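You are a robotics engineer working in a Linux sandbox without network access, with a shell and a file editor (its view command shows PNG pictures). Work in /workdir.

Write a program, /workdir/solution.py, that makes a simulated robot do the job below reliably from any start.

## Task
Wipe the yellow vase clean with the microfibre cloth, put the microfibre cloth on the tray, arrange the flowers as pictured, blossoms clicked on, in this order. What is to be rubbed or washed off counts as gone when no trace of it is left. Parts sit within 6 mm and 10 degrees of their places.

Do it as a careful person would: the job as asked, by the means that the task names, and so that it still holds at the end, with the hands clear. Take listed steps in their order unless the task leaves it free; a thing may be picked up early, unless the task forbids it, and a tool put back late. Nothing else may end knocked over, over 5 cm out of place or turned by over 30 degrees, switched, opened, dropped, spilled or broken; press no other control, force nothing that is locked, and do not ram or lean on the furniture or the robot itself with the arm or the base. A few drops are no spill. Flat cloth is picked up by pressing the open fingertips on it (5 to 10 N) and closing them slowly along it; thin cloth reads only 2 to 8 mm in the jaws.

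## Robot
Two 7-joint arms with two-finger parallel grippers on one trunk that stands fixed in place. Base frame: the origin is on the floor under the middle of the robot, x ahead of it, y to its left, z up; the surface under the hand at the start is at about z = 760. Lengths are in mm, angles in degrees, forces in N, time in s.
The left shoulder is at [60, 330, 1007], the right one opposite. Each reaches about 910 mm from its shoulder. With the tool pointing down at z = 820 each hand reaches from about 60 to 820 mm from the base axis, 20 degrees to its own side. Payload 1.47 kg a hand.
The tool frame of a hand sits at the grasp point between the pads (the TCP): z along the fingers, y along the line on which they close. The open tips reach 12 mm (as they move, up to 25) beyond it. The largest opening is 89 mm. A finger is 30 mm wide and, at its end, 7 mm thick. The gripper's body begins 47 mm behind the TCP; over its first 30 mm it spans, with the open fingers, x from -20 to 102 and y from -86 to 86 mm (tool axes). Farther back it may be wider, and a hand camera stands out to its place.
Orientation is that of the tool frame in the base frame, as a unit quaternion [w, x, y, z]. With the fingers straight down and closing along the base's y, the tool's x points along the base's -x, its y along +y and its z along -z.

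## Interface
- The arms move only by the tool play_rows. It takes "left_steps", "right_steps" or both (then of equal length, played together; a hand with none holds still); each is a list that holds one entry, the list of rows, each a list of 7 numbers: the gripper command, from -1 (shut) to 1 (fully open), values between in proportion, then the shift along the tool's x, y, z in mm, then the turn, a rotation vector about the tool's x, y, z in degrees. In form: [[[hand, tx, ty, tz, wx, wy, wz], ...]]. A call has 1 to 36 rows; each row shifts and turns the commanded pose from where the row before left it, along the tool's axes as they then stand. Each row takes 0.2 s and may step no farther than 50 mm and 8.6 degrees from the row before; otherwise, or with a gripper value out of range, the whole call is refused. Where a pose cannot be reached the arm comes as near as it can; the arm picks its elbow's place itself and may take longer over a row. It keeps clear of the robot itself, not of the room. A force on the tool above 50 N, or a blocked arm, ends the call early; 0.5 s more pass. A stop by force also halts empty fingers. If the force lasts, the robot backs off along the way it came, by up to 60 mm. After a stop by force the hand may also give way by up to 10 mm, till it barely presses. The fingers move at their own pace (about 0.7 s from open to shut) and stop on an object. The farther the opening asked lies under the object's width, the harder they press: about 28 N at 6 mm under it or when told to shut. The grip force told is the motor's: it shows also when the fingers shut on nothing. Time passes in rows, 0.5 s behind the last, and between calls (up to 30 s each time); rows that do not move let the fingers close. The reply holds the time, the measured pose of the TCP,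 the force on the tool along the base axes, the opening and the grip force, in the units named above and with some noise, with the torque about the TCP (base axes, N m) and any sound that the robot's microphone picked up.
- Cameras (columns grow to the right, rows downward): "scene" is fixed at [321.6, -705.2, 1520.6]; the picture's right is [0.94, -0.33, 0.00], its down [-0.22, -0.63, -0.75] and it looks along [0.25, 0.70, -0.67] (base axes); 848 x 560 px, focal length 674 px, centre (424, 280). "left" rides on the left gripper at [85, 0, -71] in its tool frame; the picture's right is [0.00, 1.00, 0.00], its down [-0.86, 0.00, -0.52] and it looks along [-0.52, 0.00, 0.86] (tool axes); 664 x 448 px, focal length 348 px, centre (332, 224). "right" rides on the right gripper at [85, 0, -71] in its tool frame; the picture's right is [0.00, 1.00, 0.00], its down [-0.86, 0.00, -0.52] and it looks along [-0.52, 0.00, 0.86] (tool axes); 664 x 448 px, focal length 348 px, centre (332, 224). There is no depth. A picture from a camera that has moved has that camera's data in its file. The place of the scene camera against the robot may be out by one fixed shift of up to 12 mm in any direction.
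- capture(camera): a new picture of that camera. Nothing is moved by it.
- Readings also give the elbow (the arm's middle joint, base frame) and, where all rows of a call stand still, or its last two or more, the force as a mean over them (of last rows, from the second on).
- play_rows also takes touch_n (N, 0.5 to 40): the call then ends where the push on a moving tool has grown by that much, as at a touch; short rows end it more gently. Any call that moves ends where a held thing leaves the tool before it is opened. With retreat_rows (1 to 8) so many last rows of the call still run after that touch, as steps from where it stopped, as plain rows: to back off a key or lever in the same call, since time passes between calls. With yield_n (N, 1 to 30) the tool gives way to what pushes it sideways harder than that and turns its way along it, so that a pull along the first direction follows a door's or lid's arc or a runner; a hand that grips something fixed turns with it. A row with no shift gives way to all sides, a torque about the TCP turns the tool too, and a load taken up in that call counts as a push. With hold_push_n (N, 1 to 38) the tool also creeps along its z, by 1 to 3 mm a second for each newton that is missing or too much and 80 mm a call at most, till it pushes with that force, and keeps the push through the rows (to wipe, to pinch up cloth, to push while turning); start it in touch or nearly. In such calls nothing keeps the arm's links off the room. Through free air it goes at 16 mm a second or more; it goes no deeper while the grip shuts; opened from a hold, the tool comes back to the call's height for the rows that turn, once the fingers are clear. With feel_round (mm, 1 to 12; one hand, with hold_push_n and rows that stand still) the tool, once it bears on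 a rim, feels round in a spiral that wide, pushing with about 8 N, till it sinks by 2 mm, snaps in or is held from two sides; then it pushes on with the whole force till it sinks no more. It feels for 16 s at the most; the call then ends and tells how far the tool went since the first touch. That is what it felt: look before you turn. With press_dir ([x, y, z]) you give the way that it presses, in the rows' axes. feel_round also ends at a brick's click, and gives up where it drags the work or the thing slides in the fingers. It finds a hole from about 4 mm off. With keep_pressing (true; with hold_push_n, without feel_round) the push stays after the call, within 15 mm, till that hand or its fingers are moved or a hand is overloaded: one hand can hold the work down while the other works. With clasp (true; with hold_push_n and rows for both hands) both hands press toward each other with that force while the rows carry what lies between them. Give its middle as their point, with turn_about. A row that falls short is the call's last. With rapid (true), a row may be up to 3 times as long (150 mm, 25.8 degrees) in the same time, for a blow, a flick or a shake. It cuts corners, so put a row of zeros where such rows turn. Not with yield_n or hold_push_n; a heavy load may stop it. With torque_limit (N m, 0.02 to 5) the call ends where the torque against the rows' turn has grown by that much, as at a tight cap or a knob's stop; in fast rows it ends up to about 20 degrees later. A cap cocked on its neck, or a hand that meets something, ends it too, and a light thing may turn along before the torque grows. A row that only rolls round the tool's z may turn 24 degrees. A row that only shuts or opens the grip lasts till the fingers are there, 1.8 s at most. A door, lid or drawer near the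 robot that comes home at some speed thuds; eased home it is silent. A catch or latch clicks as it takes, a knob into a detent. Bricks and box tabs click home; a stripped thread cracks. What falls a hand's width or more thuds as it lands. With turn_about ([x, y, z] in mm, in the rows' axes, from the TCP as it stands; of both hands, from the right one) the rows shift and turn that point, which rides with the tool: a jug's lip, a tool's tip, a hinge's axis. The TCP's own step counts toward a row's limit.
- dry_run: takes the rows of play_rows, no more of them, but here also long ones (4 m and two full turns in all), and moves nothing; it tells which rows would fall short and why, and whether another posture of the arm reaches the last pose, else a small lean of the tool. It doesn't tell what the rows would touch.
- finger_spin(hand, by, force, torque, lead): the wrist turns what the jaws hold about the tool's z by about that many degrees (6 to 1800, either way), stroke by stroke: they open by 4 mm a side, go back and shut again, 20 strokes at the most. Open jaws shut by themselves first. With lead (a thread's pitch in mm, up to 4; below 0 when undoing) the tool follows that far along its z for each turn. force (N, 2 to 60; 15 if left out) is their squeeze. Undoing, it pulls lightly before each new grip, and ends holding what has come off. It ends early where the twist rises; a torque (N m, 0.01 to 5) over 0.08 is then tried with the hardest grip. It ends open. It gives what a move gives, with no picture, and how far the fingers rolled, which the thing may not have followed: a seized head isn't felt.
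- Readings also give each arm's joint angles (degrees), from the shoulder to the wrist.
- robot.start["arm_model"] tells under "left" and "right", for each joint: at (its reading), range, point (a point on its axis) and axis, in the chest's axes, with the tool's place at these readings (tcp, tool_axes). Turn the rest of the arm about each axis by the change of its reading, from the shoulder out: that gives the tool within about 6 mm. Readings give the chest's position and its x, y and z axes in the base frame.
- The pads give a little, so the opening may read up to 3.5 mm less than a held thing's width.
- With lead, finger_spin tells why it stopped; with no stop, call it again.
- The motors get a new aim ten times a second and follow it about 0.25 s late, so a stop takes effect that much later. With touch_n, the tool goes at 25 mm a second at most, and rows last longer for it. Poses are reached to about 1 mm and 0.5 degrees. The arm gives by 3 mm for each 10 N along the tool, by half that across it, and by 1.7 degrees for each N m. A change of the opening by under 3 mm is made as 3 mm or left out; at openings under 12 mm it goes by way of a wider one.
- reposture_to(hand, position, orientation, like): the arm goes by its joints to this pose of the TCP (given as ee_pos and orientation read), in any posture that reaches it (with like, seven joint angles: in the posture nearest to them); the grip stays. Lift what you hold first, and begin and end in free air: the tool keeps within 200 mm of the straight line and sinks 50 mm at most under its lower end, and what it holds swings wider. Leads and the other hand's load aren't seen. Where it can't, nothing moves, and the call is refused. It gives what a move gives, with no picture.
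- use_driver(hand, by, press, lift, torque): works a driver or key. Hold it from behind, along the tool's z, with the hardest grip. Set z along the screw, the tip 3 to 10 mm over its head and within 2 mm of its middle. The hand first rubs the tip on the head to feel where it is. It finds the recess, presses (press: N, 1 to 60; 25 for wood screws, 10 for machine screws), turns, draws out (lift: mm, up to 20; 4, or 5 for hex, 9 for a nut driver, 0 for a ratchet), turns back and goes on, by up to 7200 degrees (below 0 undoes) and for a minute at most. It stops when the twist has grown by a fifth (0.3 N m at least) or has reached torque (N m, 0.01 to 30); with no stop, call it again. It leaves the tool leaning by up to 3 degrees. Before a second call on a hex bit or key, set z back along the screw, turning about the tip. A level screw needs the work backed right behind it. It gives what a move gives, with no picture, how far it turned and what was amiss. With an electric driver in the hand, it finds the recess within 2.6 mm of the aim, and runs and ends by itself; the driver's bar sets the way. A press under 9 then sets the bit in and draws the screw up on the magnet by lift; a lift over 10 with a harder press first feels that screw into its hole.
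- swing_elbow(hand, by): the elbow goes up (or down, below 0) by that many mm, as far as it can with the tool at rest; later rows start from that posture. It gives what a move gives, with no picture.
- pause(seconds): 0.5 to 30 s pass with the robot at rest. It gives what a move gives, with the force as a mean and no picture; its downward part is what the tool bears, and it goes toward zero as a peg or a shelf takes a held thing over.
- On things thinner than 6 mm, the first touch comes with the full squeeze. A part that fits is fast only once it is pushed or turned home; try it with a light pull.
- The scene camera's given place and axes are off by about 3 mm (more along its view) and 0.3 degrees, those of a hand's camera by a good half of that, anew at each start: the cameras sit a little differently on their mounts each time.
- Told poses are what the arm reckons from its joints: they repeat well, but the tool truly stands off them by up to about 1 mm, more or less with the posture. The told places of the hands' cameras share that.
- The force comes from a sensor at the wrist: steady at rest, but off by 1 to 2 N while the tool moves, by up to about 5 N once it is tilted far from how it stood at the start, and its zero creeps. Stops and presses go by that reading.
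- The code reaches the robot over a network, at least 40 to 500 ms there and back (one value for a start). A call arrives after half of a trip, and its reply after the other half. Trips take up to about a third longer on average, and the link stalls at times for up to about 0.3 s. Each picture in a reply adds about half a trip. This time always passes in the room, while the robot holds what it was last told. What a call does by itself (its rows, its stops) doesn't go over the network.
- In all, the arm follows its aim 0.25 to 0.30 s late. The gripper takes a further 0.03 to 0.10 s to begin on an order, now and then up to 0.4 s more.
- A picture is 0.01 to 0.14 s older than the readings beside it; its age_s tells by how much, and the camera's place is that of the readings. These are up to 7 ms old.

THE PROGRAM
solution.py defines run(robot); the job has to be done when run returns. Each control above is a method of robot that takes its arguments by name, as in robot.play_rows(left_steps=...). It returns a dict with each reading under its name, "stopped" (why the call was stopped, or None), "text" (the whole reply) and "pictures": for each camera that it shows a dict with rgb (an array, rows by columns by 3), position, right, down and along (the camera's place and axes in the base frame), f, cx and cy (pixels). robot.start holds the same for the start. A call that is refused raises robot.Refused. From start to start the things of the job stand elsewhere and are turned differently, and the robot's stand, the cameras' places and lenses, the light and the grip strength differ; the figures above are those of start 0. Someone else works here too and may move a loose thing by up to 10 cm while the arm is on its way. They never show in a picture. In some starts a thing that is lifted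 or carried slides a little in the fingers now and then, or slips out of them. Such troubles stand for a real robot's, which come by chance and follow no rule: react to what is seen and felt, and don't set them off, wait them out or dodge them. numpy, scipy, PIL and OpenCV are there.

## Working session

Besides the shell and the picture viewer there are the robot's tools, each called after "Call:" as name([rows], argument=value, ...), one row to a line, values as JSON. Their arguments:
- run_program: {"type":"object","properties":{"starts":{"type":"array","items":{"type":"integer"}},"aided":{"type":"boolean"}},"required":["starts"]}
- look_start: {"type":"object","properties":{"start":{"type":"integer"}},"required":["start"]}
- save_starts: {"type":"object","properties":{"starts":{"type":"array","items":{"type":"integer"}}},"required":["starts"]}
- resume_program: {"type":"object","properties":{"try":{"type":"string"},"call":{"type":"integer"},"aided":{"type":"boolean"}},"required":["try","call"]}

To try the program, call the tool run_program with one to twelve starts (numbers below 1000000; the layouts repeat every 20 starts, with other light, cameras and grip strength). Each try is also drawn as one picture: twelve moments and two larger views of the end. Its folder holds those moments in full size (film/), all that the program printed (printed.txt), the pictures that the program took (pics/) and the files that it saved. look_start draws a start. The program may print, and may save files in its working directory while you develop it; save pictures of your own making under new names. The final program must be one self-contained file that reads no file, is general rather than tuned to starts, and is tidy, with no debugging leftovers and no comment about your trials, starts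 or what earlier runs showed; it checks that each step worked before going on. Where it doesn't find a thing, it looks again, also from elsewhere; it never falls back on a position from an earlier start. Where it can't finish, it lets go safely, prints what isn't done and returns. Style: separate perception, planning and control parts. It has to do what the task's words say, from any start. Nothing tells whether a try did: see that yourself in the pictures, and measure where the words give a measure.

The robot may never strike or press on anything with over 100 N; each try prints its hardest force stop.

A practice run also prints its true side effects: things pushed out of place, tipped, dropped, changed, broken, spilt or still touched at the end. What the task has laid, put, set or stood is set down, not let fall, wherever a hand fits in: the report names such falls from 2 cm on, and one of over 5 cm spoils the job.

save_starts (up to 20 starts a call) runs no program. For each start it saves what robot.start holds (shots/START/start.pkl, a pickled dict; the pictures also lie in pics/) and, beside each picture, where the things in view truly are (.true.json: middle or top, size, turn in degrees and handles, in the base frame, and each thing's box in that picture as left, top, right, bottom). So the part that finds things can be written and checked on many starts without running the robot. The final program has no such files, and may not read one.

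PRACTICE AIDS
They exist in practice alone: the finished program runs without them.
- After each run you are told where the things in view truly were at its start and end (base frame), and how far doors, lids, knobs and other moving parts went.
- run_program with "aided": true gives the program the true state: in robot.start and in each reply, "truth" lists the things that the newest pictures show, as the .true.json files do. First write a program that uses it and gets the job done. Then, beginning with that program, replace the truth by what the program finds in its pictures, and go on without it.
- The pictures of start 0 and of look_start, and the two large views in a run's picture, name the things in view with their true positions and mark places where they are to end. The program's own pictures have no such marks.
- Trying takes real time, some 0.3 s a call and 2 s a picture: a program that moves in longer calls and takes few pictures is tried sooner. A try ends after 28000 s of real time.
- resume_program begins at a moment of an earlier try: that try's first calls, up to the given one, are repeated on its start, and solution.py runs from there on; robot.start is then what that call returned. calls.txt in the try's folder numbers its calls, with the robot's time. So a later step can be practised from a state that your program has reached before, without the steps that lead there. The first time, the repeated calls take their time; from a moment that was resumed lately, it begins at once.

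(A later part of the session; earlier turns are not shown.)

Call:
run_program(starts=[1005,1008,1012,1016,1018,1030,1035,1033,1021,1024], aided=true)

```text
start 1005: the program ran to its end; ended at 921 s after 725 calls; force stops 0; side effects: none; picture: runs/025_start1005/film.png
truly, at the start (base frame, mm): microfibre cloth middle [718.0, 266.0, 775.0], its own corners [[665.0, 331.0, 768.0], [662.0, 322.0, 774.0], [654.0, 320.0, 780.0], [670.0, 332.0, 785.0]], 27% lying open; yellow vase middle [488.0, 224.0, 832.0], turned -88.0 degrees; tray top [753.0, 231.0, 765.0], turned -92.0 degrees; stem holder middle [324.0, -120.0, 788.0], turned -66.0 degrees; sprig middle [523.0, -67.0, 831.0], turned 108.0 degrees; sprig middle [630.0, 24.0, 773.0], turned 0.0 degrees; sprig middle [646.0, -54.0, 772.0], turned 38.0 degrees; sprig middle [318.0, 136.0, 772.0], turned 136.0 degrees; sprig middle [463.0, -156.0, 777.0], turned 57.0 degrees; white blossom middle [425.0, -61.0, 783.0], turned 151.0 degrees; pink blossom middle [317.0, -3.0, 771.0], turned -77.0 degrees; pink blossom middle [523.0, 104.0, 771.0], turned -108.0 degrees; pink blossom middle [435.0, 52.0, 783.0], turned -173.0 degrees; pink blossom middle [359.0, 58.0, 771.0], turned -41.0 degrees; flower stand middle [490.0, -40.0, 780.0], turned -90.0 degrees; spray head middle [868.0, 288.0, 890.0], turned 180.0 degrees
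truly, at the end (base frame, mm): microfibre cloth middle [729.0, 232.0, 783.0], its own corners [[743.0, 292.0, 768.0], [720.0, 287.0, 768.0], [712.0, 290.0, 768.0], [697.0, 303.0, 790.0]], 20% lying open; yellow vase middle [492.0, 219.0, 832.0], turned -86.0 degrees; tray top [753.0, 231.0, 765.0], turned -92.0 degrees; stem holder middle [494.0, 221.0, 910.0], turned -50.0 degrees; sprig middle [494.0, 220.0, 967.0], turned 133.0 degrees; sprig middle [465.0, 195.0, 942.0], turned -48.0 degrees; sprig middle [470.0, 251.0, 942.0], turned 120.0 degrees; sprig middle [522.0, 244.0, 943.0], turned -110.0 degrees; sprig middle [517.0, 191.0, 942.0], turned -113.0 degrees; white blossom middle [493.0, 216.0, 1029.0], turned -176.0 degrees; pink blossom middle [456.0, 268.0, 1001.0], turned -26.0 degrees; pink blossom middle [446.0, 179.0, 1000.0], turned -100.0 degrees; pink blossom middle [540.0, 261.0, 1000.0], turned 170.0 degrees; pink blossom middle [535.0, 175.0, 1000.0], turned 57.0 degrees
truly, parts that move: nozzle turns from 0 (shut) to 90 (open) degrees: 0 at the start, 0 to 0 on the way, 0 at the end; trigger turns from 0 (shut) to 22 (open) degrees: -0 at the start, -0 to -0 on the way, -0 at the end

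start 1008: the program ran to its end; ended at 1323 s after 966 calls; force stops 0; side effects: none; picture: runs/025_start1008/film.png
truly, at the start (base frame, mm): microfibre cloth middle [611.0, 212.0, 775.0], its own corners [[556.0, 277.0, 768.0], [553.0, 267.0, 774.0], [545.0, 265.0, 780.0], [561.0, 277.0, 785.0]], 27% lying open; yellow vase middle [375.0, 127.0, 832.0], turned -95.0 degrees; tray top [646.0, 179.0, 765.0], turned -91.0 degrees; stem holder middle [228.0, -204.0, 788.0], turned 81.0 degrees; sprig middle [232.0, -121.0, 775.0], turned 124.0 degrees; sprig middle [482.0, -127.0, 794.0], turned -13.0 degrees; sprig middle [465.0, -60.0, 784.0], turned 147.0 degrees; sprig middle [391.0, -64.0, 792.0], turned 94.0 degrees; sprig middle [442.0, -276.0, 773.0], turned 68.0 degrees; white blossom middle [313.0, -232.0, 771.0], turned 143.0 degrees; pink blossom middle [445.0, -244.0, 771.0], turned -10.0 degrees; pink blossom middle [331.0, -151.0, 783.0], turned -107.0 degrees; pink blossom middle [349.0, -53.0, 783.0], turned -49.0 degrees; pink blossom middle [207.0, 0.0, 771.0], turned -150.0 degrees; flower stand middle [390.0, -90.0, 780.0], turned -90.0 degrees
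truly, at the end (base frame, mm): microfibre cloth middle [628.0, 178.0, 786.0], its own corners [[651.0, 240.0, 768.0], [629.0, 233.0, 768.0], [623.0, 230.0, 768.0], [600.0, 248.0, 785.0]], 17% lying open; yellow vase middle [375.0, 120.0, 832.0], turned -87.0 degrees; tray top [646.0, 179.0, 765.0], turned -91.0 degrees; stem holder middle [377.0, 122.0, 910.0], turned 133.0 degrees; sprig middle [402.0, 95.0, 943.0], turned -177.0 degrees; sprig middle [406.0, 147.0, 942.0], turned 0.0 degrees; sprig middle [349.0, 96.0, 942.0], turned -35.0 degrees; sprig middle [351.0, 150.0, 942.0], turned 114.0 degrees; sprig middle [375.0, 124.0, 967.0], turned 164.0 degrees; white blossom middle [373.0, 127.0, 1029.0], turned 174.0 degrees; pink blossom middle [329.0, 82.0, 1000.0], turned 115.0 degrees; pink blossom middle [335.0, 165.0, 1001.0], turned -71.0 degrees; pink blossom middle [425.0, 163.0, 1000.0], turned -29.0 degrees; pink blossom middle [418.0, 76.0, 1000.0], turned -144.0 degrees
truly, parts that move: nozzle turns from 0 (shut) to 90 (open) degrees: 0 at the start, 0 to 0 on the way, 0 at the end

start 1012: the program ran to its end; ended at 1192 s after 747 calls; force stops 0; side effects: none; picture: runs/025_start1012/film.png
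truly, at the start (base frame, mm): microfibre cloth middle [778.0, 49.0, 775.0], its own corners [[722.0, 112.0, 768.0], [719.0, 103.0, 774.0], [711.0, 101.0, 780.0], [727.0, 112.0, 785.0]], 28% lying open; yellow vase middle [554.0, 5.0, 832.0], turned -86.0 degrees; tray top [814.0, 15.0, 765.0], turned -90.0 degrees; stem holder middle [476.0, -411.0, 788.0], turned -157.0 degrees; sprig middle [532.0, -386.0, 775.0], turned 48.0 degrees; sprig middle [651.0, -222.0, 785.0], turned -138.0 degrees; sprig middle [717.0, -370.0, 773.0], turned -172.0 degrees; sprig middle [567.0, -305.0, 785.0], turned -83.0 degrees; sprig middle [390.0, -111.0, 773.0], turned -29.0 degrees; white blossom middle [384.0, -232.0, 771.0], turned -138.0 degrees; pink blossom middle [457.0, -280.0, 783.0], turned 135.0 degrees; pink blossom middle [422.0, -15.0, 771.0], turned 6.0 degrees; pink blossom middle [597.0, -252.0, 783.0], turned 154.0 degrees; pink blossom middle [355.0, -142.0, 771.0], turned -18.0 degrees; flower stand middle [540.0, -240.0, 780.0], turned -90.0 degrees
truly, at the end (base frame, mm): microfibre cloth middle [736.0, 73.0, 785.0], its own corners [[678.0, 119.0, 768.0], [672.0, 92.0, 777.0], [666.0, 87.0, 783.0], [675.0, 103.0, 790.0]], 19% lying open; yellow vase middle [553.0, -1.0, 832.0], turned -87.0 degrees; tray top [814.0, 15.0, 765.0], turned -90.0 degrees; stem holder middle [551.0, -2.0, 910.0], turned -137.0 degrees; sprig middle [579.0, 22.0, 943.0], turned -70.0 degrees; sprig middle [523.0, -29.0, 942.0], turned -84.0 degrees; sprig middle [552.0, -1.0, 967.0], turned -178.0 degrees; sprig middle [577.0, -29.0, 943.0], turned 90.0 degrees; sprig middle [526.0, 25.0, 943.0], turned -52.0 degrees; white blossom middle [556.0, -1.0, 1029.0], turned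 -114.0 degrees; pink blossom middle [596.0, 40.0, 1000.0], turned 172.0 degrees; pink blossom middle [594.0, -49.0, 999.0], turned -13.0 degrees; pink blossom middle [508.0, 43.0, 1000.0], turned -155.0 degrees; pink blossom middle [354.0, -143.0, 771.0], turned -18.0 degrees
truly, parts that move: nozzle turns from 0 (shut) to 90 (open) degrees: 0 at the start, 0 to 0 on the way, 0 at the end

start 1016: the program ran to its end; ended at 879 s after 681 calls; force stops 0; side effects: none; picture: runs/025_start1016/film.png
truly, at the start (base frame, mm): microfibre cloth middle [660.0, 216.0, 775.0], its own corners [[600.0, 276.0, 768.0], [598.0, 267.0, 774.0], [590.0, 264.0, 780.0], [606.0, 277.0, 785.0]], 27% lying open; yellow vase middle [433.0, 135.0, 832.0], turned -82.0 degrees; tray top [697.0, 185.0, 765.0], turned -87.0 degrees; stem holder middle [290.0, -218.0, 788.0], turned 73.0 degrees; sprig middle [528.0, -19.0, 831.0], turned -90.0 degrees; sprig middle [528.0, -89.0, 831.0], turned -90.0 degrees; sprig middle [595.0, -89.0, 773.0], turned -142.0 degrees; sprig middle [477.0, -36.0, 785.0], turned 89.0 degrees; sprig middle [447.0, -289.0, 773.0], turned 26.0 degrees; white blossom middle [461.0, -179.0, 783.0], turned 77.0 degrees; pink blossom middle [406.0, 39.0, 771.0], turned -73.0 degrees; pink blossom middle [286.0, 15.0, 771.0], turned -65.0 degrees; pink blossom middle [331.0, 78.0, 771.0], turned -105.0 degrees; pink blossom middle [268.0, -76.0, 771.0], turned 3.0 degrees; flower stand middle [440.0, -90.0, 780.0], turned -90.0 degrees; oleander posy leaflet middle [744.0, -199.0, 893.0], turned -90.0 degrees
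truly, at the end (base frame, mm): microfibre cloth middle [678.0, 183.0, 785.0], its own corners [[700.0, 243.0, 768.0], [677.0, 238.0, 768.0], [670.0, 233.0, 767.0], [644.0, 249.0, 785.0]], 18% lying open; yellow vase middle [386.0, 167.0, 832.0], turned -88.0 degrees; stem holder middle [385.0, 167.0, 910.0], turned 135.0 degrees; sprig middle [382.0, 166.0, 967.0], turned -91.0 degrees; sprig middle [412.0, 139.0, 942.0], turned -75.0 degrees; sprig middle [411.0, 193.0, 943.0], turned -101.0 degrees; sprig middle [360.0, 140.0, 943.0], turned 53.0 degrees; sprig middle [359.0, 193.0, 943.0], turned -28.0 degrees; white blossom middle [381.0, 168.0, 1029.0], turned 77.0 degrees; pink blossom middle [430.0, 122.0, 999.0], turned -70.0 degrees; pink blossom middle [431.0, 210.0, 1000.0], turned -26.0 degrees; pink blossom middle [342.0, 120.0, 1000.0], turned -80.0 degrees; pink blossom middle [342.0, 211.0, 1000.0], turned 18.0 degrees
truly, parts that move: nozzle turns from 0 (shut) to 90 (open) degrees: 0 at the start, 0 to 0 on the way, 0 at the end; trigger turns from 0 (shut) to 22 (open) degrees: -0 at the start, -0 to -0 on the way, -0 at the end

start 1018: the program ran to its end; ended at 785 s after 526 calls; force stops 0; side effects: posy bloom0 is still touched; picture: runs/025_start1018/film.png
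truly, at the start (base frame, mm): microfibre cloth middle [678.0, 99.0, 775.0], its own corners [[622.0, 162.0, 768.0], [619.0, 153.0, 774.0], [611.0, 151.0, 780.0], [627.0, 163.0, 785.0]], 28% lying open; yellow vase middle [436.0, 50.0, 832.0], turned -91.0 degrees; tray top [714.0, 65.0, 765.0], turned -90.0 degrees; stem holder middle [406.0, -271.0, 800.0], turned 66.0 degrees; sprig middle [621.0, -132.0, 773.0], turned 95.0 degrees; sprig middle [535.0, -218.0, 781.0], turned -66.0 degrees; sprig middle [510.0, -299.0, 780.0], turned -146.0 degrees; sprig middle [267.0, -219.0, 772.0], turned 160.0 degrees; sprig middle [285.0, -61.0, 773.0], turned 15.0 degrees; white blossom middle [278.0, -307.0, 771.0], turned -176.0 degrees; pink blossom middle [353.0, -104.0, 783.0], turned 74.0 degrees; pink blossom middle [471.0, -66.0, 771.0], turned 124.0 degrees; pink blossom middle [261.0, -163.0, 771.0], turned -174.0 degrees; pink blossom middle [401.0, -359.0, 771.0], turned 167.0 degrees; flower stand middle [440.0, -190.0, 780.0], turned -90.0 degrees; oleander posy leaflet middle [760.0, -299.0, 893.0], turned -90.0 degrees
truly, at the end (base frame, mm): microfibre cloth middle [680.0, 56.0, 786.0], its own corners [[760.0, 21.0, 768.0], [693.0, 136.0, 768.0], [692.0, 147.0, 768.0], [710.0, 136.0, 770.0]], 23% lying open; yellow vase middle [450.0, 113.0, 832.0], turned -86.0 degrees; tray top [714.0, 65.0, 765.0], turned -90.0 degrees; stem holder middle [450.0, 114.0, 910.0], turned 44.0 degrees; sprig middle [476.0, 140.0, 943.0], turned -143.0 degrees; sprig middle [424.0, 89.0, 943.0], turned 105.0 degrees; sprig middle [449.0, 114.0, 967.0], turned -136.0 degrees; sprig middle [476.0, 86.0, 942.0], turned -74.0 degrees; sprig middle [424.0, 141.0,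 943.0], turned -26.0 degrees; white blossom middle [277.0, -308.0, 831.0], turned -175.0 degrees; pink blossom middle [353.0, -104.0, 783.0], turned 74.0 degrees; pink blossom middle [471.0, -66.0, 771.0], turned 124.0 degrees; pink blossom middle [261.0, -163.0, 771.0], turned -174.0 degrees; pink blossom middle [401.0, -359.0, 771.0], turned 167.0 degrees; flower stand middle [440.0, -190.0, 780.0], turned -90.0 degrees
truly, parts that move: nozzle turns from 0 (shut) to 90 (open) degrees: 0 at the start, 0 to 0 on the way, 0 at the end

start 1030: the program ran to its end; ended at 1044 s after 739 calls; force stops 0; side effects: none; picture: runs/025_start1030/film.png
truly, at the start (base frame, mm): microfibre cloth middle [728.0, 199.0, 775.0], its own corners [[672.0, 262.0, 768.0], [669.0, 253.0, 774.0], [661.0, 251.0, 780.0], [677.0, 262.0, 785.0]], 28% lying open; yellow vase middle [502.0, 141.0, 832.0], turned -87.0 degrees; tray top [764.0, 165.0, 765.0], turned -90.0 degrees; stem holder middle [405.0, -250.0, 788.0], turned 29.0 degrees; sprig middle [328.0, 17.0, 772.0], turned -11.0 degrees; sprig middle [590.0, -127.0, 780.0], turned -119.0 degrees; sprig middle [586.0, -181.0, 785.0], turned 80.0 degrees; sprig middle [558.0, 45.0, 777.0], turned -178.0 degrees; sprig middle [300.0, -133.0, 773.0], turned 171.0 degrees; white blossom middle [399.0, 116.0, 771.0], turned 70.0 degrees; pink blossom middle [453.0, -71.0, 783.0], turned -152.0 degrees; pink blossom middle [341.0, -187.0, 771.0], turned 143.0 degrees; pink blossom middle [528.0, -224.0, 771.0], turned 7.0 degrees; pink blossom middle [619.0, -16.0, 771.0], turned 8.0 degrees; flower stand middle [490.0, -90.0, 780.0], turned -90.0 degrees
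truly, at the end (base frame, mm): microfibre cloth middle [734.0, 181.0, 782.0], its own corners [[737.0, 246.0, 768.0], [714.0, 234.0, 768.0], [697.0, 236.0, 768.0], [697.0, 247.0, 789.0]], 21% lying open; yellow vase middle [503.0, 136.0, 832.0], turned -86.0 degrees; stem holder middle [503.0, 138.0, 910.0], turned 42.0 degrees; sprig middle [504.0, 135.0, 967.0], turned -32.0 degrees; sprig middle [477.0, 166.0, 942.0], turned -133.0 degrees; sprig middle [530.0, 111.0, 942.0], turned 63.0 degrees; sprig middle [474.0, 114.0, 942.0], turned 147.0 degrees; sprig middle [531.0, 164.0, 942.0], turned 153.0 degrees; white blossom middle [503.0, 134.0, 1029.0], turned 87.0 degrees; pink blossom middle [549.0, 179.0, 1001.0], turned -118.0 degrees; pink blossom middle [457.0, 95.0, 1000.0], turned -74.0 degrees; pink blossom middle [464.0, 185.0, 1000.0], turned 13.0 degrees; pink blossom middle [545.0, 94.0, 1000.0], turned 96.0 degrees
truly, parts that move: nozzle turns from 0 (shut) to 90 (open) degrees: 0 at the start, 0 to 0 on the way, 0 at the end

start 1035: the program ran to its end; ended at 898 s after 682 calls; force stops 0; side effects: none; picture: runs/025_start1035/film.png
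truly, at the start (base frame, mm): microfibre cloth middle [628.0, 49.0, 775.0], its own corners [[572.0, 112.0, 768.0], [569.0, 103.0, 774.0], [561.0, 101.0, 780.0], [577.0, 113.0, 785.0]], 28% lying open; yellow vase middle [383.0, -27.0, 832.0], turned -79.0 degrees; tray top [664.0, 15.0, 765.0], turned -90.0 degrees; stem holder middle [211.0, -315.0, 788.0], turned 157.0 degrees; sprig middle [292.0, -310.0, 785.0], turned 5.0 degrees; sprig middle [565.0, -358.0, 771.0], turned 101.0 degrees; sprig middle [503.0, -345.0, 776.0], turned 155.0 degrees; sprig middle [408.0, -169.0, 781.0], turned 30.0 degrees; sprig middle [310.0, -247.0, 785.0], turned 3.0 degrees; white blossom middle [254.0, -44.0, 771.0], turned -175.0 degrees; pink blossom middle [539.0, -155.0, 771.0], turned 77.0 degrees; pink blossom middle [209.0, -130.0, 771.0], turned 157.0 degrees; pink blossom middle [207.0, -201.0, 771.0], turned -159.0 degrees; pink blossom middle [342.0, -413.0, 771.0], turned -160.0 degrees; flower stand middle [377.0, -259.0, 780.0], turned -89.0 degrees; oleander posy leaflet middle [716.0, -351.0, 893.0], turned -92.0 degrees
truly, at the end (base frame, mm): microfibre cloth middle [627.0, 6.0, 788.0], its own corners [[695.0, -46.0, 776.0], [643.0, 88.0, 768.0], [654.0, 91.0, 768.0], [676.0, 72.0, 768.0]], 20% lying open; yellow vase middle [382.0, -32.0, 832.0], turned -91.0 degrees; stem holder middle [384.0, -31.0, 910.0], turned 136.0 degrees; sprig middle [385.0, -28.0, 967.0], turned 76.0 degrees; sprig middle [410.0, -58.0, 942.0], turned -86.0 degrees; sprig middle [357.0, -3.0, 942.0], turned 83.0 degrees; sprig middle [358.0, -58.0, 943.0], turned 13.0 degrees; sprig middle [410.0, -3.0, 942.0], turned 105.0 degrees; white blossom middle [384.0, -27.0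, 1029.0], turned -173.0 degrees; pink blossom middle [427.0, 15.0, 1000.0], turned 76.0 degrees; pink blossom middle [340.0, -75.0, 1000.0], turned 129.0 degrees; pink blossom middle [427.0, -76.0, 1000.0], turned -127.0 degrees; pink blossom middle [339.0, 11.0, 1000.0], turned -114.0 degrees
truly, parts that move: nozzle turns from 0 (shut) to 90 (open) degrees: 0 at the start, 0 to 0 on the way, 0 at the end

start 1033: the program ran to its end; ended at 1157 s after 709 calls; force stops 0; side effects: none; picture: runs/025_start1033/film.png
truly, at the start (base frame, mm): microfibre cloth middle [717.0, 183.0, 775.0], its own corners [[667.0, 251.0, 768.0], [664.0, 242.0, 774.0], [655.0, 241.0, 780.0], [672.0, 251.0, 785.0]], 27% lying open; yellow vase middle [475.0, 91.0, 832.0], turned -93.0 degrees; tray top [751.0, 147.0, 765.0], turned -95.0 degrees; stem holder middle [433.0, -273.0, 795.0], turned -148.0 degrees; sprig middle [316.0, -156.0, 773.0], turned 17.0 degrees; sprig middle [580.0, -116.0, 783.0], turned 54.0 degrees; sprig middle [626.0, -91.0, 779.0], turned 97.0 degrees; sprig middle [291.0, -87.0, 770.0], turned 65.0 degrees; sprig middle [439.0, -15.0, 773.0], turned 146.0 degrees; white blossom middle [381.0, 76.0, 771.0], turned 75.0 degrees; pink blossom middle [310.0, -221.0, 771.0], turned 127.0 degrees; pink blossom middle [380.0, -173.0, 783.0], turned -95.0 degrees; pink blossom middle [520.0, -223.0, 783.0], turned -162.0 degrees; pink blossom middle [502.0, -25.0, 771.0], turned -2.0 degrees; flower stand middle [487.0, -147.0, 780.0], turned -90.0 degrees
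truly, at the end (base frame, mm): microfibre cloth middle [726.0, 158.0, 785.0], its own corners [[787.0, 232.0, 779.0], [673.0, 215.0, 768.0], [673.0, 222.0, 770.0], [690.0, 224.0, 771.0]], 23% lying open; yellow vase middle [495.0, 155.0, 832.0], turned -75.0 degrees; stem holder middle [494.0, 157.0, 910.0], turned -41.0 degrees; sprig middle [465.0, 183.0, 942.0], turned 171.0 degrees; sprig middle [523.0, 133.0, 943.0], turned 83.0 degrees; sprig middle [519.0, 187.0, 942.0], turned 92.0 degrees; sprig middle [495.0, 160.0, 967.0], turned 126.0 degrees; sprig middle [469.0, 128.0, 942.0], turned -135.0 degrees; white blossom middle [496.0, 163.0, 1029.0], turned 92.0 degrees; pink blossom middle [446.0, 198.0, 999.0], turned -176.0 degrees; pink blossom middle [536.0, 203.0, 1000.0], turned -50.0 degrees; pink blossom middle [540.0, 115.0, 1000.0], turned -137.0 degrees; pink blossom middle [456.0, 110.0, 1001.0], turned 1.0 degrees
truly, parts that move: nozzle turns from 0 (shut) to 90 (open) degrees: 0 at the start, 0 to 0 on the way, 0 at the end

start 1021: the program ran to its end; ended at 1272 s after 849 calls; force stops 0; side effects: none; picture: runs/025_start1021/film.png
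truly, at the start (base frame, mm): microfibre cloth middle [770.0, 241.0, 775.0], its own corners [[716.0, 306.0, 768.0], [713.0, 297.0, 774.0], [705.0, 295.0, 780.0], [722.0, 307.0, 785.0]], 27% lying open; yellow vase middle [541.0, 154.0, 832.0], turned -95.0 degrees; tray top [805.0, 207.0, 765.0], turned -92.0 degrees; stem holder middle [458.0, -223.0, 794.0], turned -99.0 degrees; sprig middle [529.0, -32.0, 785.0], turned 154.0 degrees; sprig middle [650.0, -123.0, 788.0], turned 174.0 degrees; sprig middle [678.0, -225.0, 771.0], turned -47.0 degrees; sprig middle [631.0, -228.0, 774.0], turned -41.0 degrees; sprig middle [414.0, 61.0, 782.0], turned 89.0 degrees; white blossom middle [453.0, -10.0, 783.0], turned -156.0 degrees; pink blossom middle [559.0, 33.0, 771.0], turned 58.0 degrees; pink blossom middle [429.0, 109.0, 771.0], turned 2.0 degrees; pink blossom middle [380.0, -109.0, 771.0], turned -156.0 degrees; pink blossom middle [367.0, 46.0, 771.0], turned -73.0 degrees; flower stand middle [540.0, -90.0, 780.0], turned -90.0 degrees
truly, at the end (base frame, mm): microfibre cloth middle [727.0, 260.0, 783.0], its own corners [[718.0, 218.0, 769.0], [716.0, 187.0, 768.0], [728.0, 180.0, 772.0], [709.0, 184.0, 775.0]], 22% lying open; yellow vase middle [547.0, 150.0, 832.0], turned -88.0 degrees; tray top [805.0, 207.0, 765.0], turned -92.0 degrees; stem holder middle [549.0, 151.0, 910.0], turned -42.0 degrees; sprig middle [576.0, 126.0, 943.0], turned 172.0 degrees; sprig middle [525.0, 124.0, 943.0], turned 88.0 degrees; sprig middle [574.0, 180.0, 942.0], turned 151.0 degrees; sprig middle [548.0, 152.0, 967.0], turned -9.0 degrees; sprig middle [520.0, 177.0, 942.0], turned 143.0 degrees; white blossom middle [544.0, 152.0, 1029.0], turned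 -123.0 degrees; pink blossom middle [509.0, 106.0, 1001.0], turned 78.0 degrees; pink blossom middle [595.0, 107.0, 999.0], turned -75.0 degrees; pink blossom middle [591.0, 196.0, 1000.0], turned -76.0 degrees; pink blossom middle [503.0, 191.0, 1001.0], turned -54.0 degrees
truly, parts that move: nozzle turns from 0 (shut) to 90 (open) degrees: 0 at the start, 0 to 0 on the way, 0 at the end

start 1024: the program ran to its end; ended at 921 s after 699 calls; force stops 0; side effects: none; picture: runs/025_start1024/film.png
truly, at the start (base frame, mm): microfibre cloth middle [628.0, 49.0, 775.0], its own corners [[572.0, 112.0, 768.0], [569.0, 103.0, 774.0], [561.0, 101.0, 780.0], [577.0, 113.0, 785.0]], 28% lying open; yellow vase middle [365.0, 13.0, 832.0], turned -89.0 degrees; tray top [664.0, 15.0, 765.0], turned -90.0 degrees; stem holder middle [241.0, -333.0, 788.0], turned 3.0 degrees; sprig middle [436.0, -174.0, 785.0], turned 59.0 degrees; sprig middle [497.0, -441.0, 783.0], turned -13.0 degrees; sprig middle [511.0, -275.0, 780.0], turned -88.0 degrees; sprig middle [269.0, -196.0, 780.0], turned 39.0 degrees; sprig middle [346.0, -245.0, 783.0], turned 37.0 degrees; white blossom middle [254.0, -250.0, 771.0], turned -143.0 degrees; pink blossom middle [297.0, -83.0, 771.0], turned 26.0 degrees; pink blossom middle [408.0, -86.0, 771.0], turned 97.0 degrees; pink blossom middle [351.0, -93.0, 771.0], turned -4.0 degrees; pink blossom middle [338.0, -378.0, 771.0], turned 91.0 degrees; flower stand middle [390.0, -240.0, 780.0], turned -90.0 degrees; oleander posy leaflet middle [702.0, -359.0, 893.0], turned -95.0 degrees
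truly, at the end (base frame, mm): microfibre cloth middle [661.0, 31.0, 784.0], its own corners [[595.0, 47.0, 768.0], [597.0, 28.0, 768.0], [577.0, 31.0, 768.0], [586.0, 56.0, 788.0]], 23% lying open; yellow vase middle [371.0, 9.0, 832.0], turned -88.0 degrees; tray top [664.0, 15.0, 765.0], turned -90.0 degrees; stem holder middle [372.0, 11.0, 910.0], turned -40.0 degrees; sprig middle [344.0, 35.0, 943.0], turned 38.0 degrees; sprig middle [396.0, 41.0, 942.0], turned 128.0 degrees; sprig middle [403.0, -13.0, 942.0], turned 38.0 degrees; sprig middle [370.0, 12.0, 967.0], turned 125.0 degrees; sprig middle [348.0, -17.0, 943.0], turned 92.0 degrees; white blossom middle [367.0, 9.0, 1029.0], turned -124.0 degrees; pink blossom middle [325.0, 52.0, 1000.0], turned 58.0 degrees; pink blossom middle [410.0, 61.0, 1000.0], turned 124.0 degrees; pink blossom middle [422.0, -29.0, 999.0], turned -10.0 degrees; pink blossom middle [331.0, -36.0, 1000.0], turned 146.0 degrees
truly, parts that move: nozzle turns from 0 (shut) to 90 (open) degrees: 0 at the start, 0 to 0 on the way, 0 at the end
```

```bash
cd /workdir; ls runs | tail -12; for s in 1012 1018; do echo "== $s"; grep -E "PRINT|ENOUGH|Traceback|SEEK|NUDGE|SHOVE|END" runs/025_start$s/log.txt | cut -c1-220 | head -50; done
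```

```text
024_start515
024_start517
025_start1005
025_start1008
025_start1012
025_start1016
025_start1018
025_start1021
025_start1024
025_start1030
025_start1033
025_start1035
== 1012
 937.0  2706 PRINT Trouble: the left hand shut to 0.0 mm on the pink blossom's petals.
1168.3  3254 PRINT Trouble: no pink blossom is seen within reach.
1178.0  3270 PRINT Trouble: list index out of range.
1178.0  3270 Traceback (most recent call last):
1178.0  3270 PRINT Trouble: list index out of range.
1178.0  3270 Traceback (most recent call last):
1191.8  3298 PRINT Trouble: no pink blossom is seen within reach.
1191.8  3298 PRINT Trouble: the right arm finds no clear path.
1191.8  3298 PRINT Trouble: the right arm finds no clear path.
1191.8  3298 PRINT Trouble: the right arm finds no clear path.
1191.8  3298 PRINT Trouble: the right arm finds no clear path.
1191.8  3298 PRINT Trouble: the right arm finds no clear path.
1191.8  3298 PRINT Trouble: the right arm finds no clear path.
1191.8  3298 PRINT Trouble: the right arm finds no clear path.
1191.8  3298 ENOUGH
1191.8  3298 END
== 1018
 777.4  2241 PRINT Trouble: there is no room to set the white blossom down.
 777.4  2244 PRINT Trouble: there is no room to set the white blossom down.
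 777.4  2248 PRINT Trouble: there is no room to set the white blossom down.
 777.4  2250 PRINT Trouble: there is no room to set the white blossom down.
 777.4  2253 PRINT Trouble: there is no room to set the white blossom down.
 777.4  2256 PRINT Trouble: there is no room to set the white blossom down.
 777.4  2258 PRINT Trouble: there is no room to set the white blossom down.
 777.4  2261 PRINT Trouble: there is no room to set the white blossom down.
 777.4  2263 PRINT Trouble: there is no room to set the white blossom down.
 777.4  2266 PRINT Trouble: there is no room to set the white blossom down.
 777.4  2269 PRINT Trouble: there is no room to set the white blossom down.
 777.4  2271 PRINT Trouble: there is no room to set the white blossom down.
 777.4  2271 ENOUGH
 777.4  2271 END
```

```bash
cd /workdir; for s in 1005 1008 1016 1030 1035 1033 1021 1024; do echo "== $s"; grep -E "PRINT|ENOUGH|Traceback|SEEK|NUDGE|SHOVE|END" runs/025_start$s/log.txt | cut -c1-200 | head -24; done
```

```text
== 1005
 428.3  1656 PRINT Trouble: the sprig has slipped out of the left hand.
 921.5  2730 PRINT Done.
 921.5  2730 END
== 1008
 280.7  1352 PRINT Trouble: the sprig does not find its seat.
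 449.1  1735 SEEK 1
 494.4  1810 PRINT Trouble: a flower is not seen in its place.
 689.0  2156 PRINT Trouble: the right fingers meet something on their way.
 808.4  2391 PRINT Trouble: the sprig is not where it was seen.
1323.0  3584 PRINT Done.
1323.0  3584 END
== 1016
 417.3  1700 PRINT Trouble: the sprig has slipped out of the right hand.
 508.8  1881 PRINT Trouble: the sprig does not find its seat.
 879.2  2708 PRINT Done.
 879.2  2708 END
== 1030
 890.7  2630 PRINT Trouble: the right hand does not arrive.
1043.8  2952 PRINT Done.
1043.8  2952 END
== 1035
 897.6  2623 PRINT Done.
 897.6  2623 END
== 1033
  87.6   202 PRINT Trouble: the vase is not where it was seen.
1157.0  3032 PRINT Done.
1157.0  3032 END
== 1021
 907.7  2745 PRINT Trouble: the left hand shut to 10.4 mm on the pink blossom's sides.
1012.3  2987 SHOVE left pink [-34.6, 20.0, 0.0]
1035.6  3040 PRINT Trouble: the left hand shut to 10.0 mm on the pink blossom's sides.
1086.3  3159 PRINT Trouble: the right hand shut to 0.0 mm on the pink blossom's sides.
1271.5  3580 PRINT Done.
1271.5  3580 END
== 1024
 143.4  1000 PRINT Trouble: the right hand does not arrive.
 620.6  2089 PRINT Trouble: the left hand shut to 0.0 mm on the white blossom's sides.
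 920.5  2759 PRINT Done.
 920.5  2759 END
```

```bash
cd /workdir; awk '$1>900 && $1<1200' runs/025_start1012/log.txt | grep -v "#" | cut -c1-200 | head -130; grep -A14 Traceback runs/025_start1012/log.txt | head -40
```

```text
 901.0  2634   touch -> True 7.2 
 901.0  2634   feel_in -> 0.41
 902.4  2638   press -> 15 [555.2, 1.3, 1049.6] snap
 914.1  2665   fit48 find_crowned Pwhite 4@147 0.76 d [1.1, -1.1, 0.2] [1.3, -1.3, 0.2] err [0.9 2.  2.1] tilt 1/0
 914.1  2665 PICK pink 1
 914.1  2666   pick -> l petals50 c0.6 [420, -18, 795] t10 a10
 927.3  2688   relocate -> fit49 pink 0.72 [421. -15. 773.] err [-1.4 -0.2  2.3] tilt 0/0
 927.3  2689   pick -> l petals50 c0.5 [419, -17, 797] t10 a10
 934.2  2701   touch -> False 0.2 snap
 937.0  2706 PRINT Trouble: the left hand shut to 0.0 mm on the pink blossom's petals.
 938.4  2708 PICK pink 1
 938.4  2709   pick -> l petals50 c0.8 [453, -282, 807] t19 a20
 945.3  2724   relocate -> fit50 pink 0.68 [ 457. -281.  785.] err [ 1.4 -1.   2.2] tilt 2/0
 945.3  2725   pick -> l petals50 c0.4 [453, -281, 808] t20 a20
 951.9  2735   touch -> False 0.49 snap
 953.3  2738   seize -> left petals 31.6
 959.8  2753 CLICK 1 l  c0.2 [597, 45, 1025] t2 
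 970.0  2783   fit51 find_held Hpink 5@158 0.50 d [0.8, 1.7, -0.9] [-0.1, 1.5, -0.6] err [ 1.7 -0.   4.5] tilt 25/19
 980.9  2815   fit52 find_held Hpink 5@163 0.77 d [2.3, 1.9, 1.6] [3.1, 1.5, 1.3] err [ 0.4 -0.9  3.4] tilt 20/18
 980.9  2816   fit53 find_planted BUD_LOOK 5@163 0.74 d [-0.6, 0.3, 1.6] [6.6, 0.6, -0.6] err [-0.2  2.8  0.4] tilt 23/23
 984.5  2825   fit54 find_swayed BUD_LOOK 1@164 0.68 d [0.3, 0.4, -0.2] [0.3, 0.4, -0.2] err [-0.5  2.4  1.9] tilt 23/23
 988.5  2833   touch -> True 8.12 
 988.5  2833   feel_in -> 1.35
 989.9  2838   press -> 15 [606.2, 43.9, 1027.2] 
 991.4  2843   press -> 18 [605.7, 43.2, 1026.4] snap
1000.1  2862   fit55 find_crowned Ppink 3@167 0.68 d [6.3, 0.2, -1.2] [7.7, 0.2, -1.6] err [2.1 1.1 1.6] tilt 23/23
1000.1  2862 PICK pink 2
1000.1  2863   pick -> r petals50 c0.9 [600, -251, 807] t9 a10
1017.3  2894   relocate -> fit56 pink 0.62 [ 597. -253.  784.] err [-0.2 -0.9  1.2] tilt 2/0
1017.3  2894   pick -> r petals50 c0.3 [599, -251, 807] t12 a10
1023.8  2905   touch -> False 0.72 
1025.2  2907   seize -> right petals 31.6
1030.0  2918 CLICK 2 r  c0.2 [502, 50, 1022] t28 
1039.3  2945   fit57 find_held Hpink 5@176 0.57 d [2.6, -0.5, 2.3] [1.6, -0.2, 2.5] err [ 1.9  0.3 -1.6] tilt 20/21
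1039.3  2946   fit58 find_planted BUD_LOOK 5@176 0.65 d [0.8, -1.3, -2.4] [-0.3, 3.3, -3.9] err [-0.2  1.2 -3.3] tilt 22/23
1043.3  2957   fit59 find_swayed BUD_LOOK 1@177 0.58 d [0.3, -0.5, 0.2] [0.3, -0.5, 0.2] err [ 0.1  2.4 -2.3] tilt 22/23
1047.7  2969   touch -> True 5.71 
1047.7  2969   feel_in -> -1.15
1049.2  2974   press -> 15 [504.7, 54.9, 1020.7] 
1050.5  2979   press -> 18 [505.2, 54.3, 1019.8] snap
1061.6  3006   fit60 find_crowned Ppink 4@181 0.64 d [0.7, 1.6, -5.2] [0.6, 2.2, -5.4] err [ 1.6 -0.6 -2.2] tilt 21/23
1061.6  3006 PICK pink 4
1061.6  3007   pick -> r petals50 c1.6 [419, -13, 797] t10 a10
1072.6  3030   relocate -> fit61 pink 0.63 [484. -77. 772.] err [-3.7  1.7  1.1] tilt 1/0
1072.6  3031   pick -> r petals50 c0.7 [480, -76, 795] t20 a20
1072.6  3031 PICK pink 4
1072.6  3031   pick -> r petals50 c0.7 [480, -76, 795] t20 a20
1085.7  3057   relocate -> fit62 pink 0.70 [486. -79. 772.] err [-2.4  0.4  1.1] tilt 1/0
1085.7  3058   pick -> r petals50 c0.7 [481, -77, 795] t20 a20
1092.5  3070   touch -> False 0.89 snap
1093.9  3073   seize -> right petals 31.6
1102.6  3093 CLICK 4 r  c0.3 [594, -50, 1021] t6 
1112.6  3126   fit63 find_held Hpink 5@193 0.73 d [2.5, -0.9, 1.2] [1.5, -1.3, 1.6] err [-3.2  3.2 -0.5] tilt 26/23
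1112.6  3127   fit64 find_planted BUD_LOOK 5@193 0.74 d [-0.8, 1.5, -1.3] [1.9, -6.4, -4.4] err [-1.5  1.6 -3. ] tilt 24/23
1116.0  3136   fit65 find_swayed BUD_LOOK 1@194 0.65 d [0.5, -0.3, -0.3] [0.5, -0.3, -0.3] err [-2.1  1.8 -1.5] tilt 24/23
1120.1  3149   touch -> True 7.33 
1120.1  3149   feel_in -> 0.56
1121.5  3154   press -> 15 [595.6, -51.8, 1022.4] snap
1134.1  3184   fit66 find_crowned Ppink 4@198 0.69 d [0.8, -5.4, -5.2] [1.1, -6.8, -5.8] err [-1.6  1.7 -1.5] tilt 24/23
1134.1  3184 SURVEY
1168.3  3252   fit67 near Pholder 8@206 0.32 d [0.4, -1.7, -0.9] [0.4, -1.7, -0.9] err [ 0.1 -0.6 -0.9] tilt 0/0
1168.3  3253   fit68 near Pholder 8@206 0.18 d [3.6, -3.0, -0.6] [3.6, -3.0, -0.6] err [-0.  -1.2 -0.7] tilt 0/0
1168.3  3254   survey ->
1168.3  3254 PICK pink 3
1168.3  3254 PRINT Trouble: no pink blossom is seen within reach.
1168.3  3254 SURVEY
1178.0  3270 PRINT Trouble: list index out of range.
1178.0  3270 Traceback (most recent call last):
1178.0  3270 SURVEY
1178.0  3270 PRINT Trouble: list index out of range.
1178.0  3270 Traceback (most recent call last):
1178.0  3270 SURVEY
1191.8  3297   fit69 near Pholder 2@208 0.00 d [0.0, 0.0, 0.0] [0.0, 0.0, 0.0] err [-0.3  1.2 -0. ] tilt 0/0
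1191.8  3298   survey ->
1191.8  3298 PICK pink 3
1191.8  3298 PRINT Trouble: no pink blossom is seen within reach.
1191.8  3298 SURVEY
1191.8  3298 PRINT Trouble: the right arm finds no clear path.
1191.8  3298 SURVEY
1191.8  3298 PRINT Trouble: the right arm finds no clear path.
1191.8  3298 SURVEY
1191.8  3298 PRINT Trouble: the right arm finds no clear path.
1191.8  3298 SURVEY
1191.8  3298 PRINT Trouble: the right arm finds no clear path.
1191.8  3298 SURVEY
1191.8  3298 PRINT Trouble: the right arm finds no clear path.
1191.8  3298 SURVEY
1191.8  3298 PRINT Trouble: the right arm finds no clear path.
1191.8  3298 SURVEY
1191.8  3298 PRINT Trouble: the right arm finds no clear path.
1191.8  3298 ENOUGH
1191.8  3298 END
1178.0  3270 Traceback (most recent call last):
  File "solution.py", line 2654, in work
    self.cell.survey()
    ~~~~~~~~~~~~~~~~^^
  File "solution.py", line 2755, in g
    r=f(*a,**k)
  File "solution.py", line 2056, in survey
    self.follow_posy(views)
    ~~~~~~~~~~~~~~~~^^^^^^^
  File "solution.py", line 2074, in follow_posy
    place, score = near(scene.holder)
                   ~~~~^^^^^^^^^^^^^^
  File "solution.py", line 2072, in near
    return track(blanked(views, flowers), HOLDER_LOOK, holder, (2.5, 2.5, 1, 0, 0, 3), 25)
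  File "solution.py", line 2750, in track
--
1178.0  3270 Traceback (most recent call last):
  File "solution.py", line 2654, in work
    self.cell.survey()
    ~~~~~~~~~~~~~~~~^^
  File "solution.py", line 2755, in g
    r=f(*a,**k)
  File "solution.py", line 2056, in survey
    self.follow_posy(views)
    ~~~~~~~~~~~~~~~~^^^^^^^
  File "solution.py", line 2074, in follow_posy
    place, score = near(scene.holder)
                   ~~~~^^^^^^^^^^^^^^
  File "solution.py", line 2072, in near
    return track(blanked(views, flowers), HOLDER_LOOK, holder, (2.5, 2.5, 1, 0, 0, 3), 25)
  File "solution.py", line 2750, in track
```

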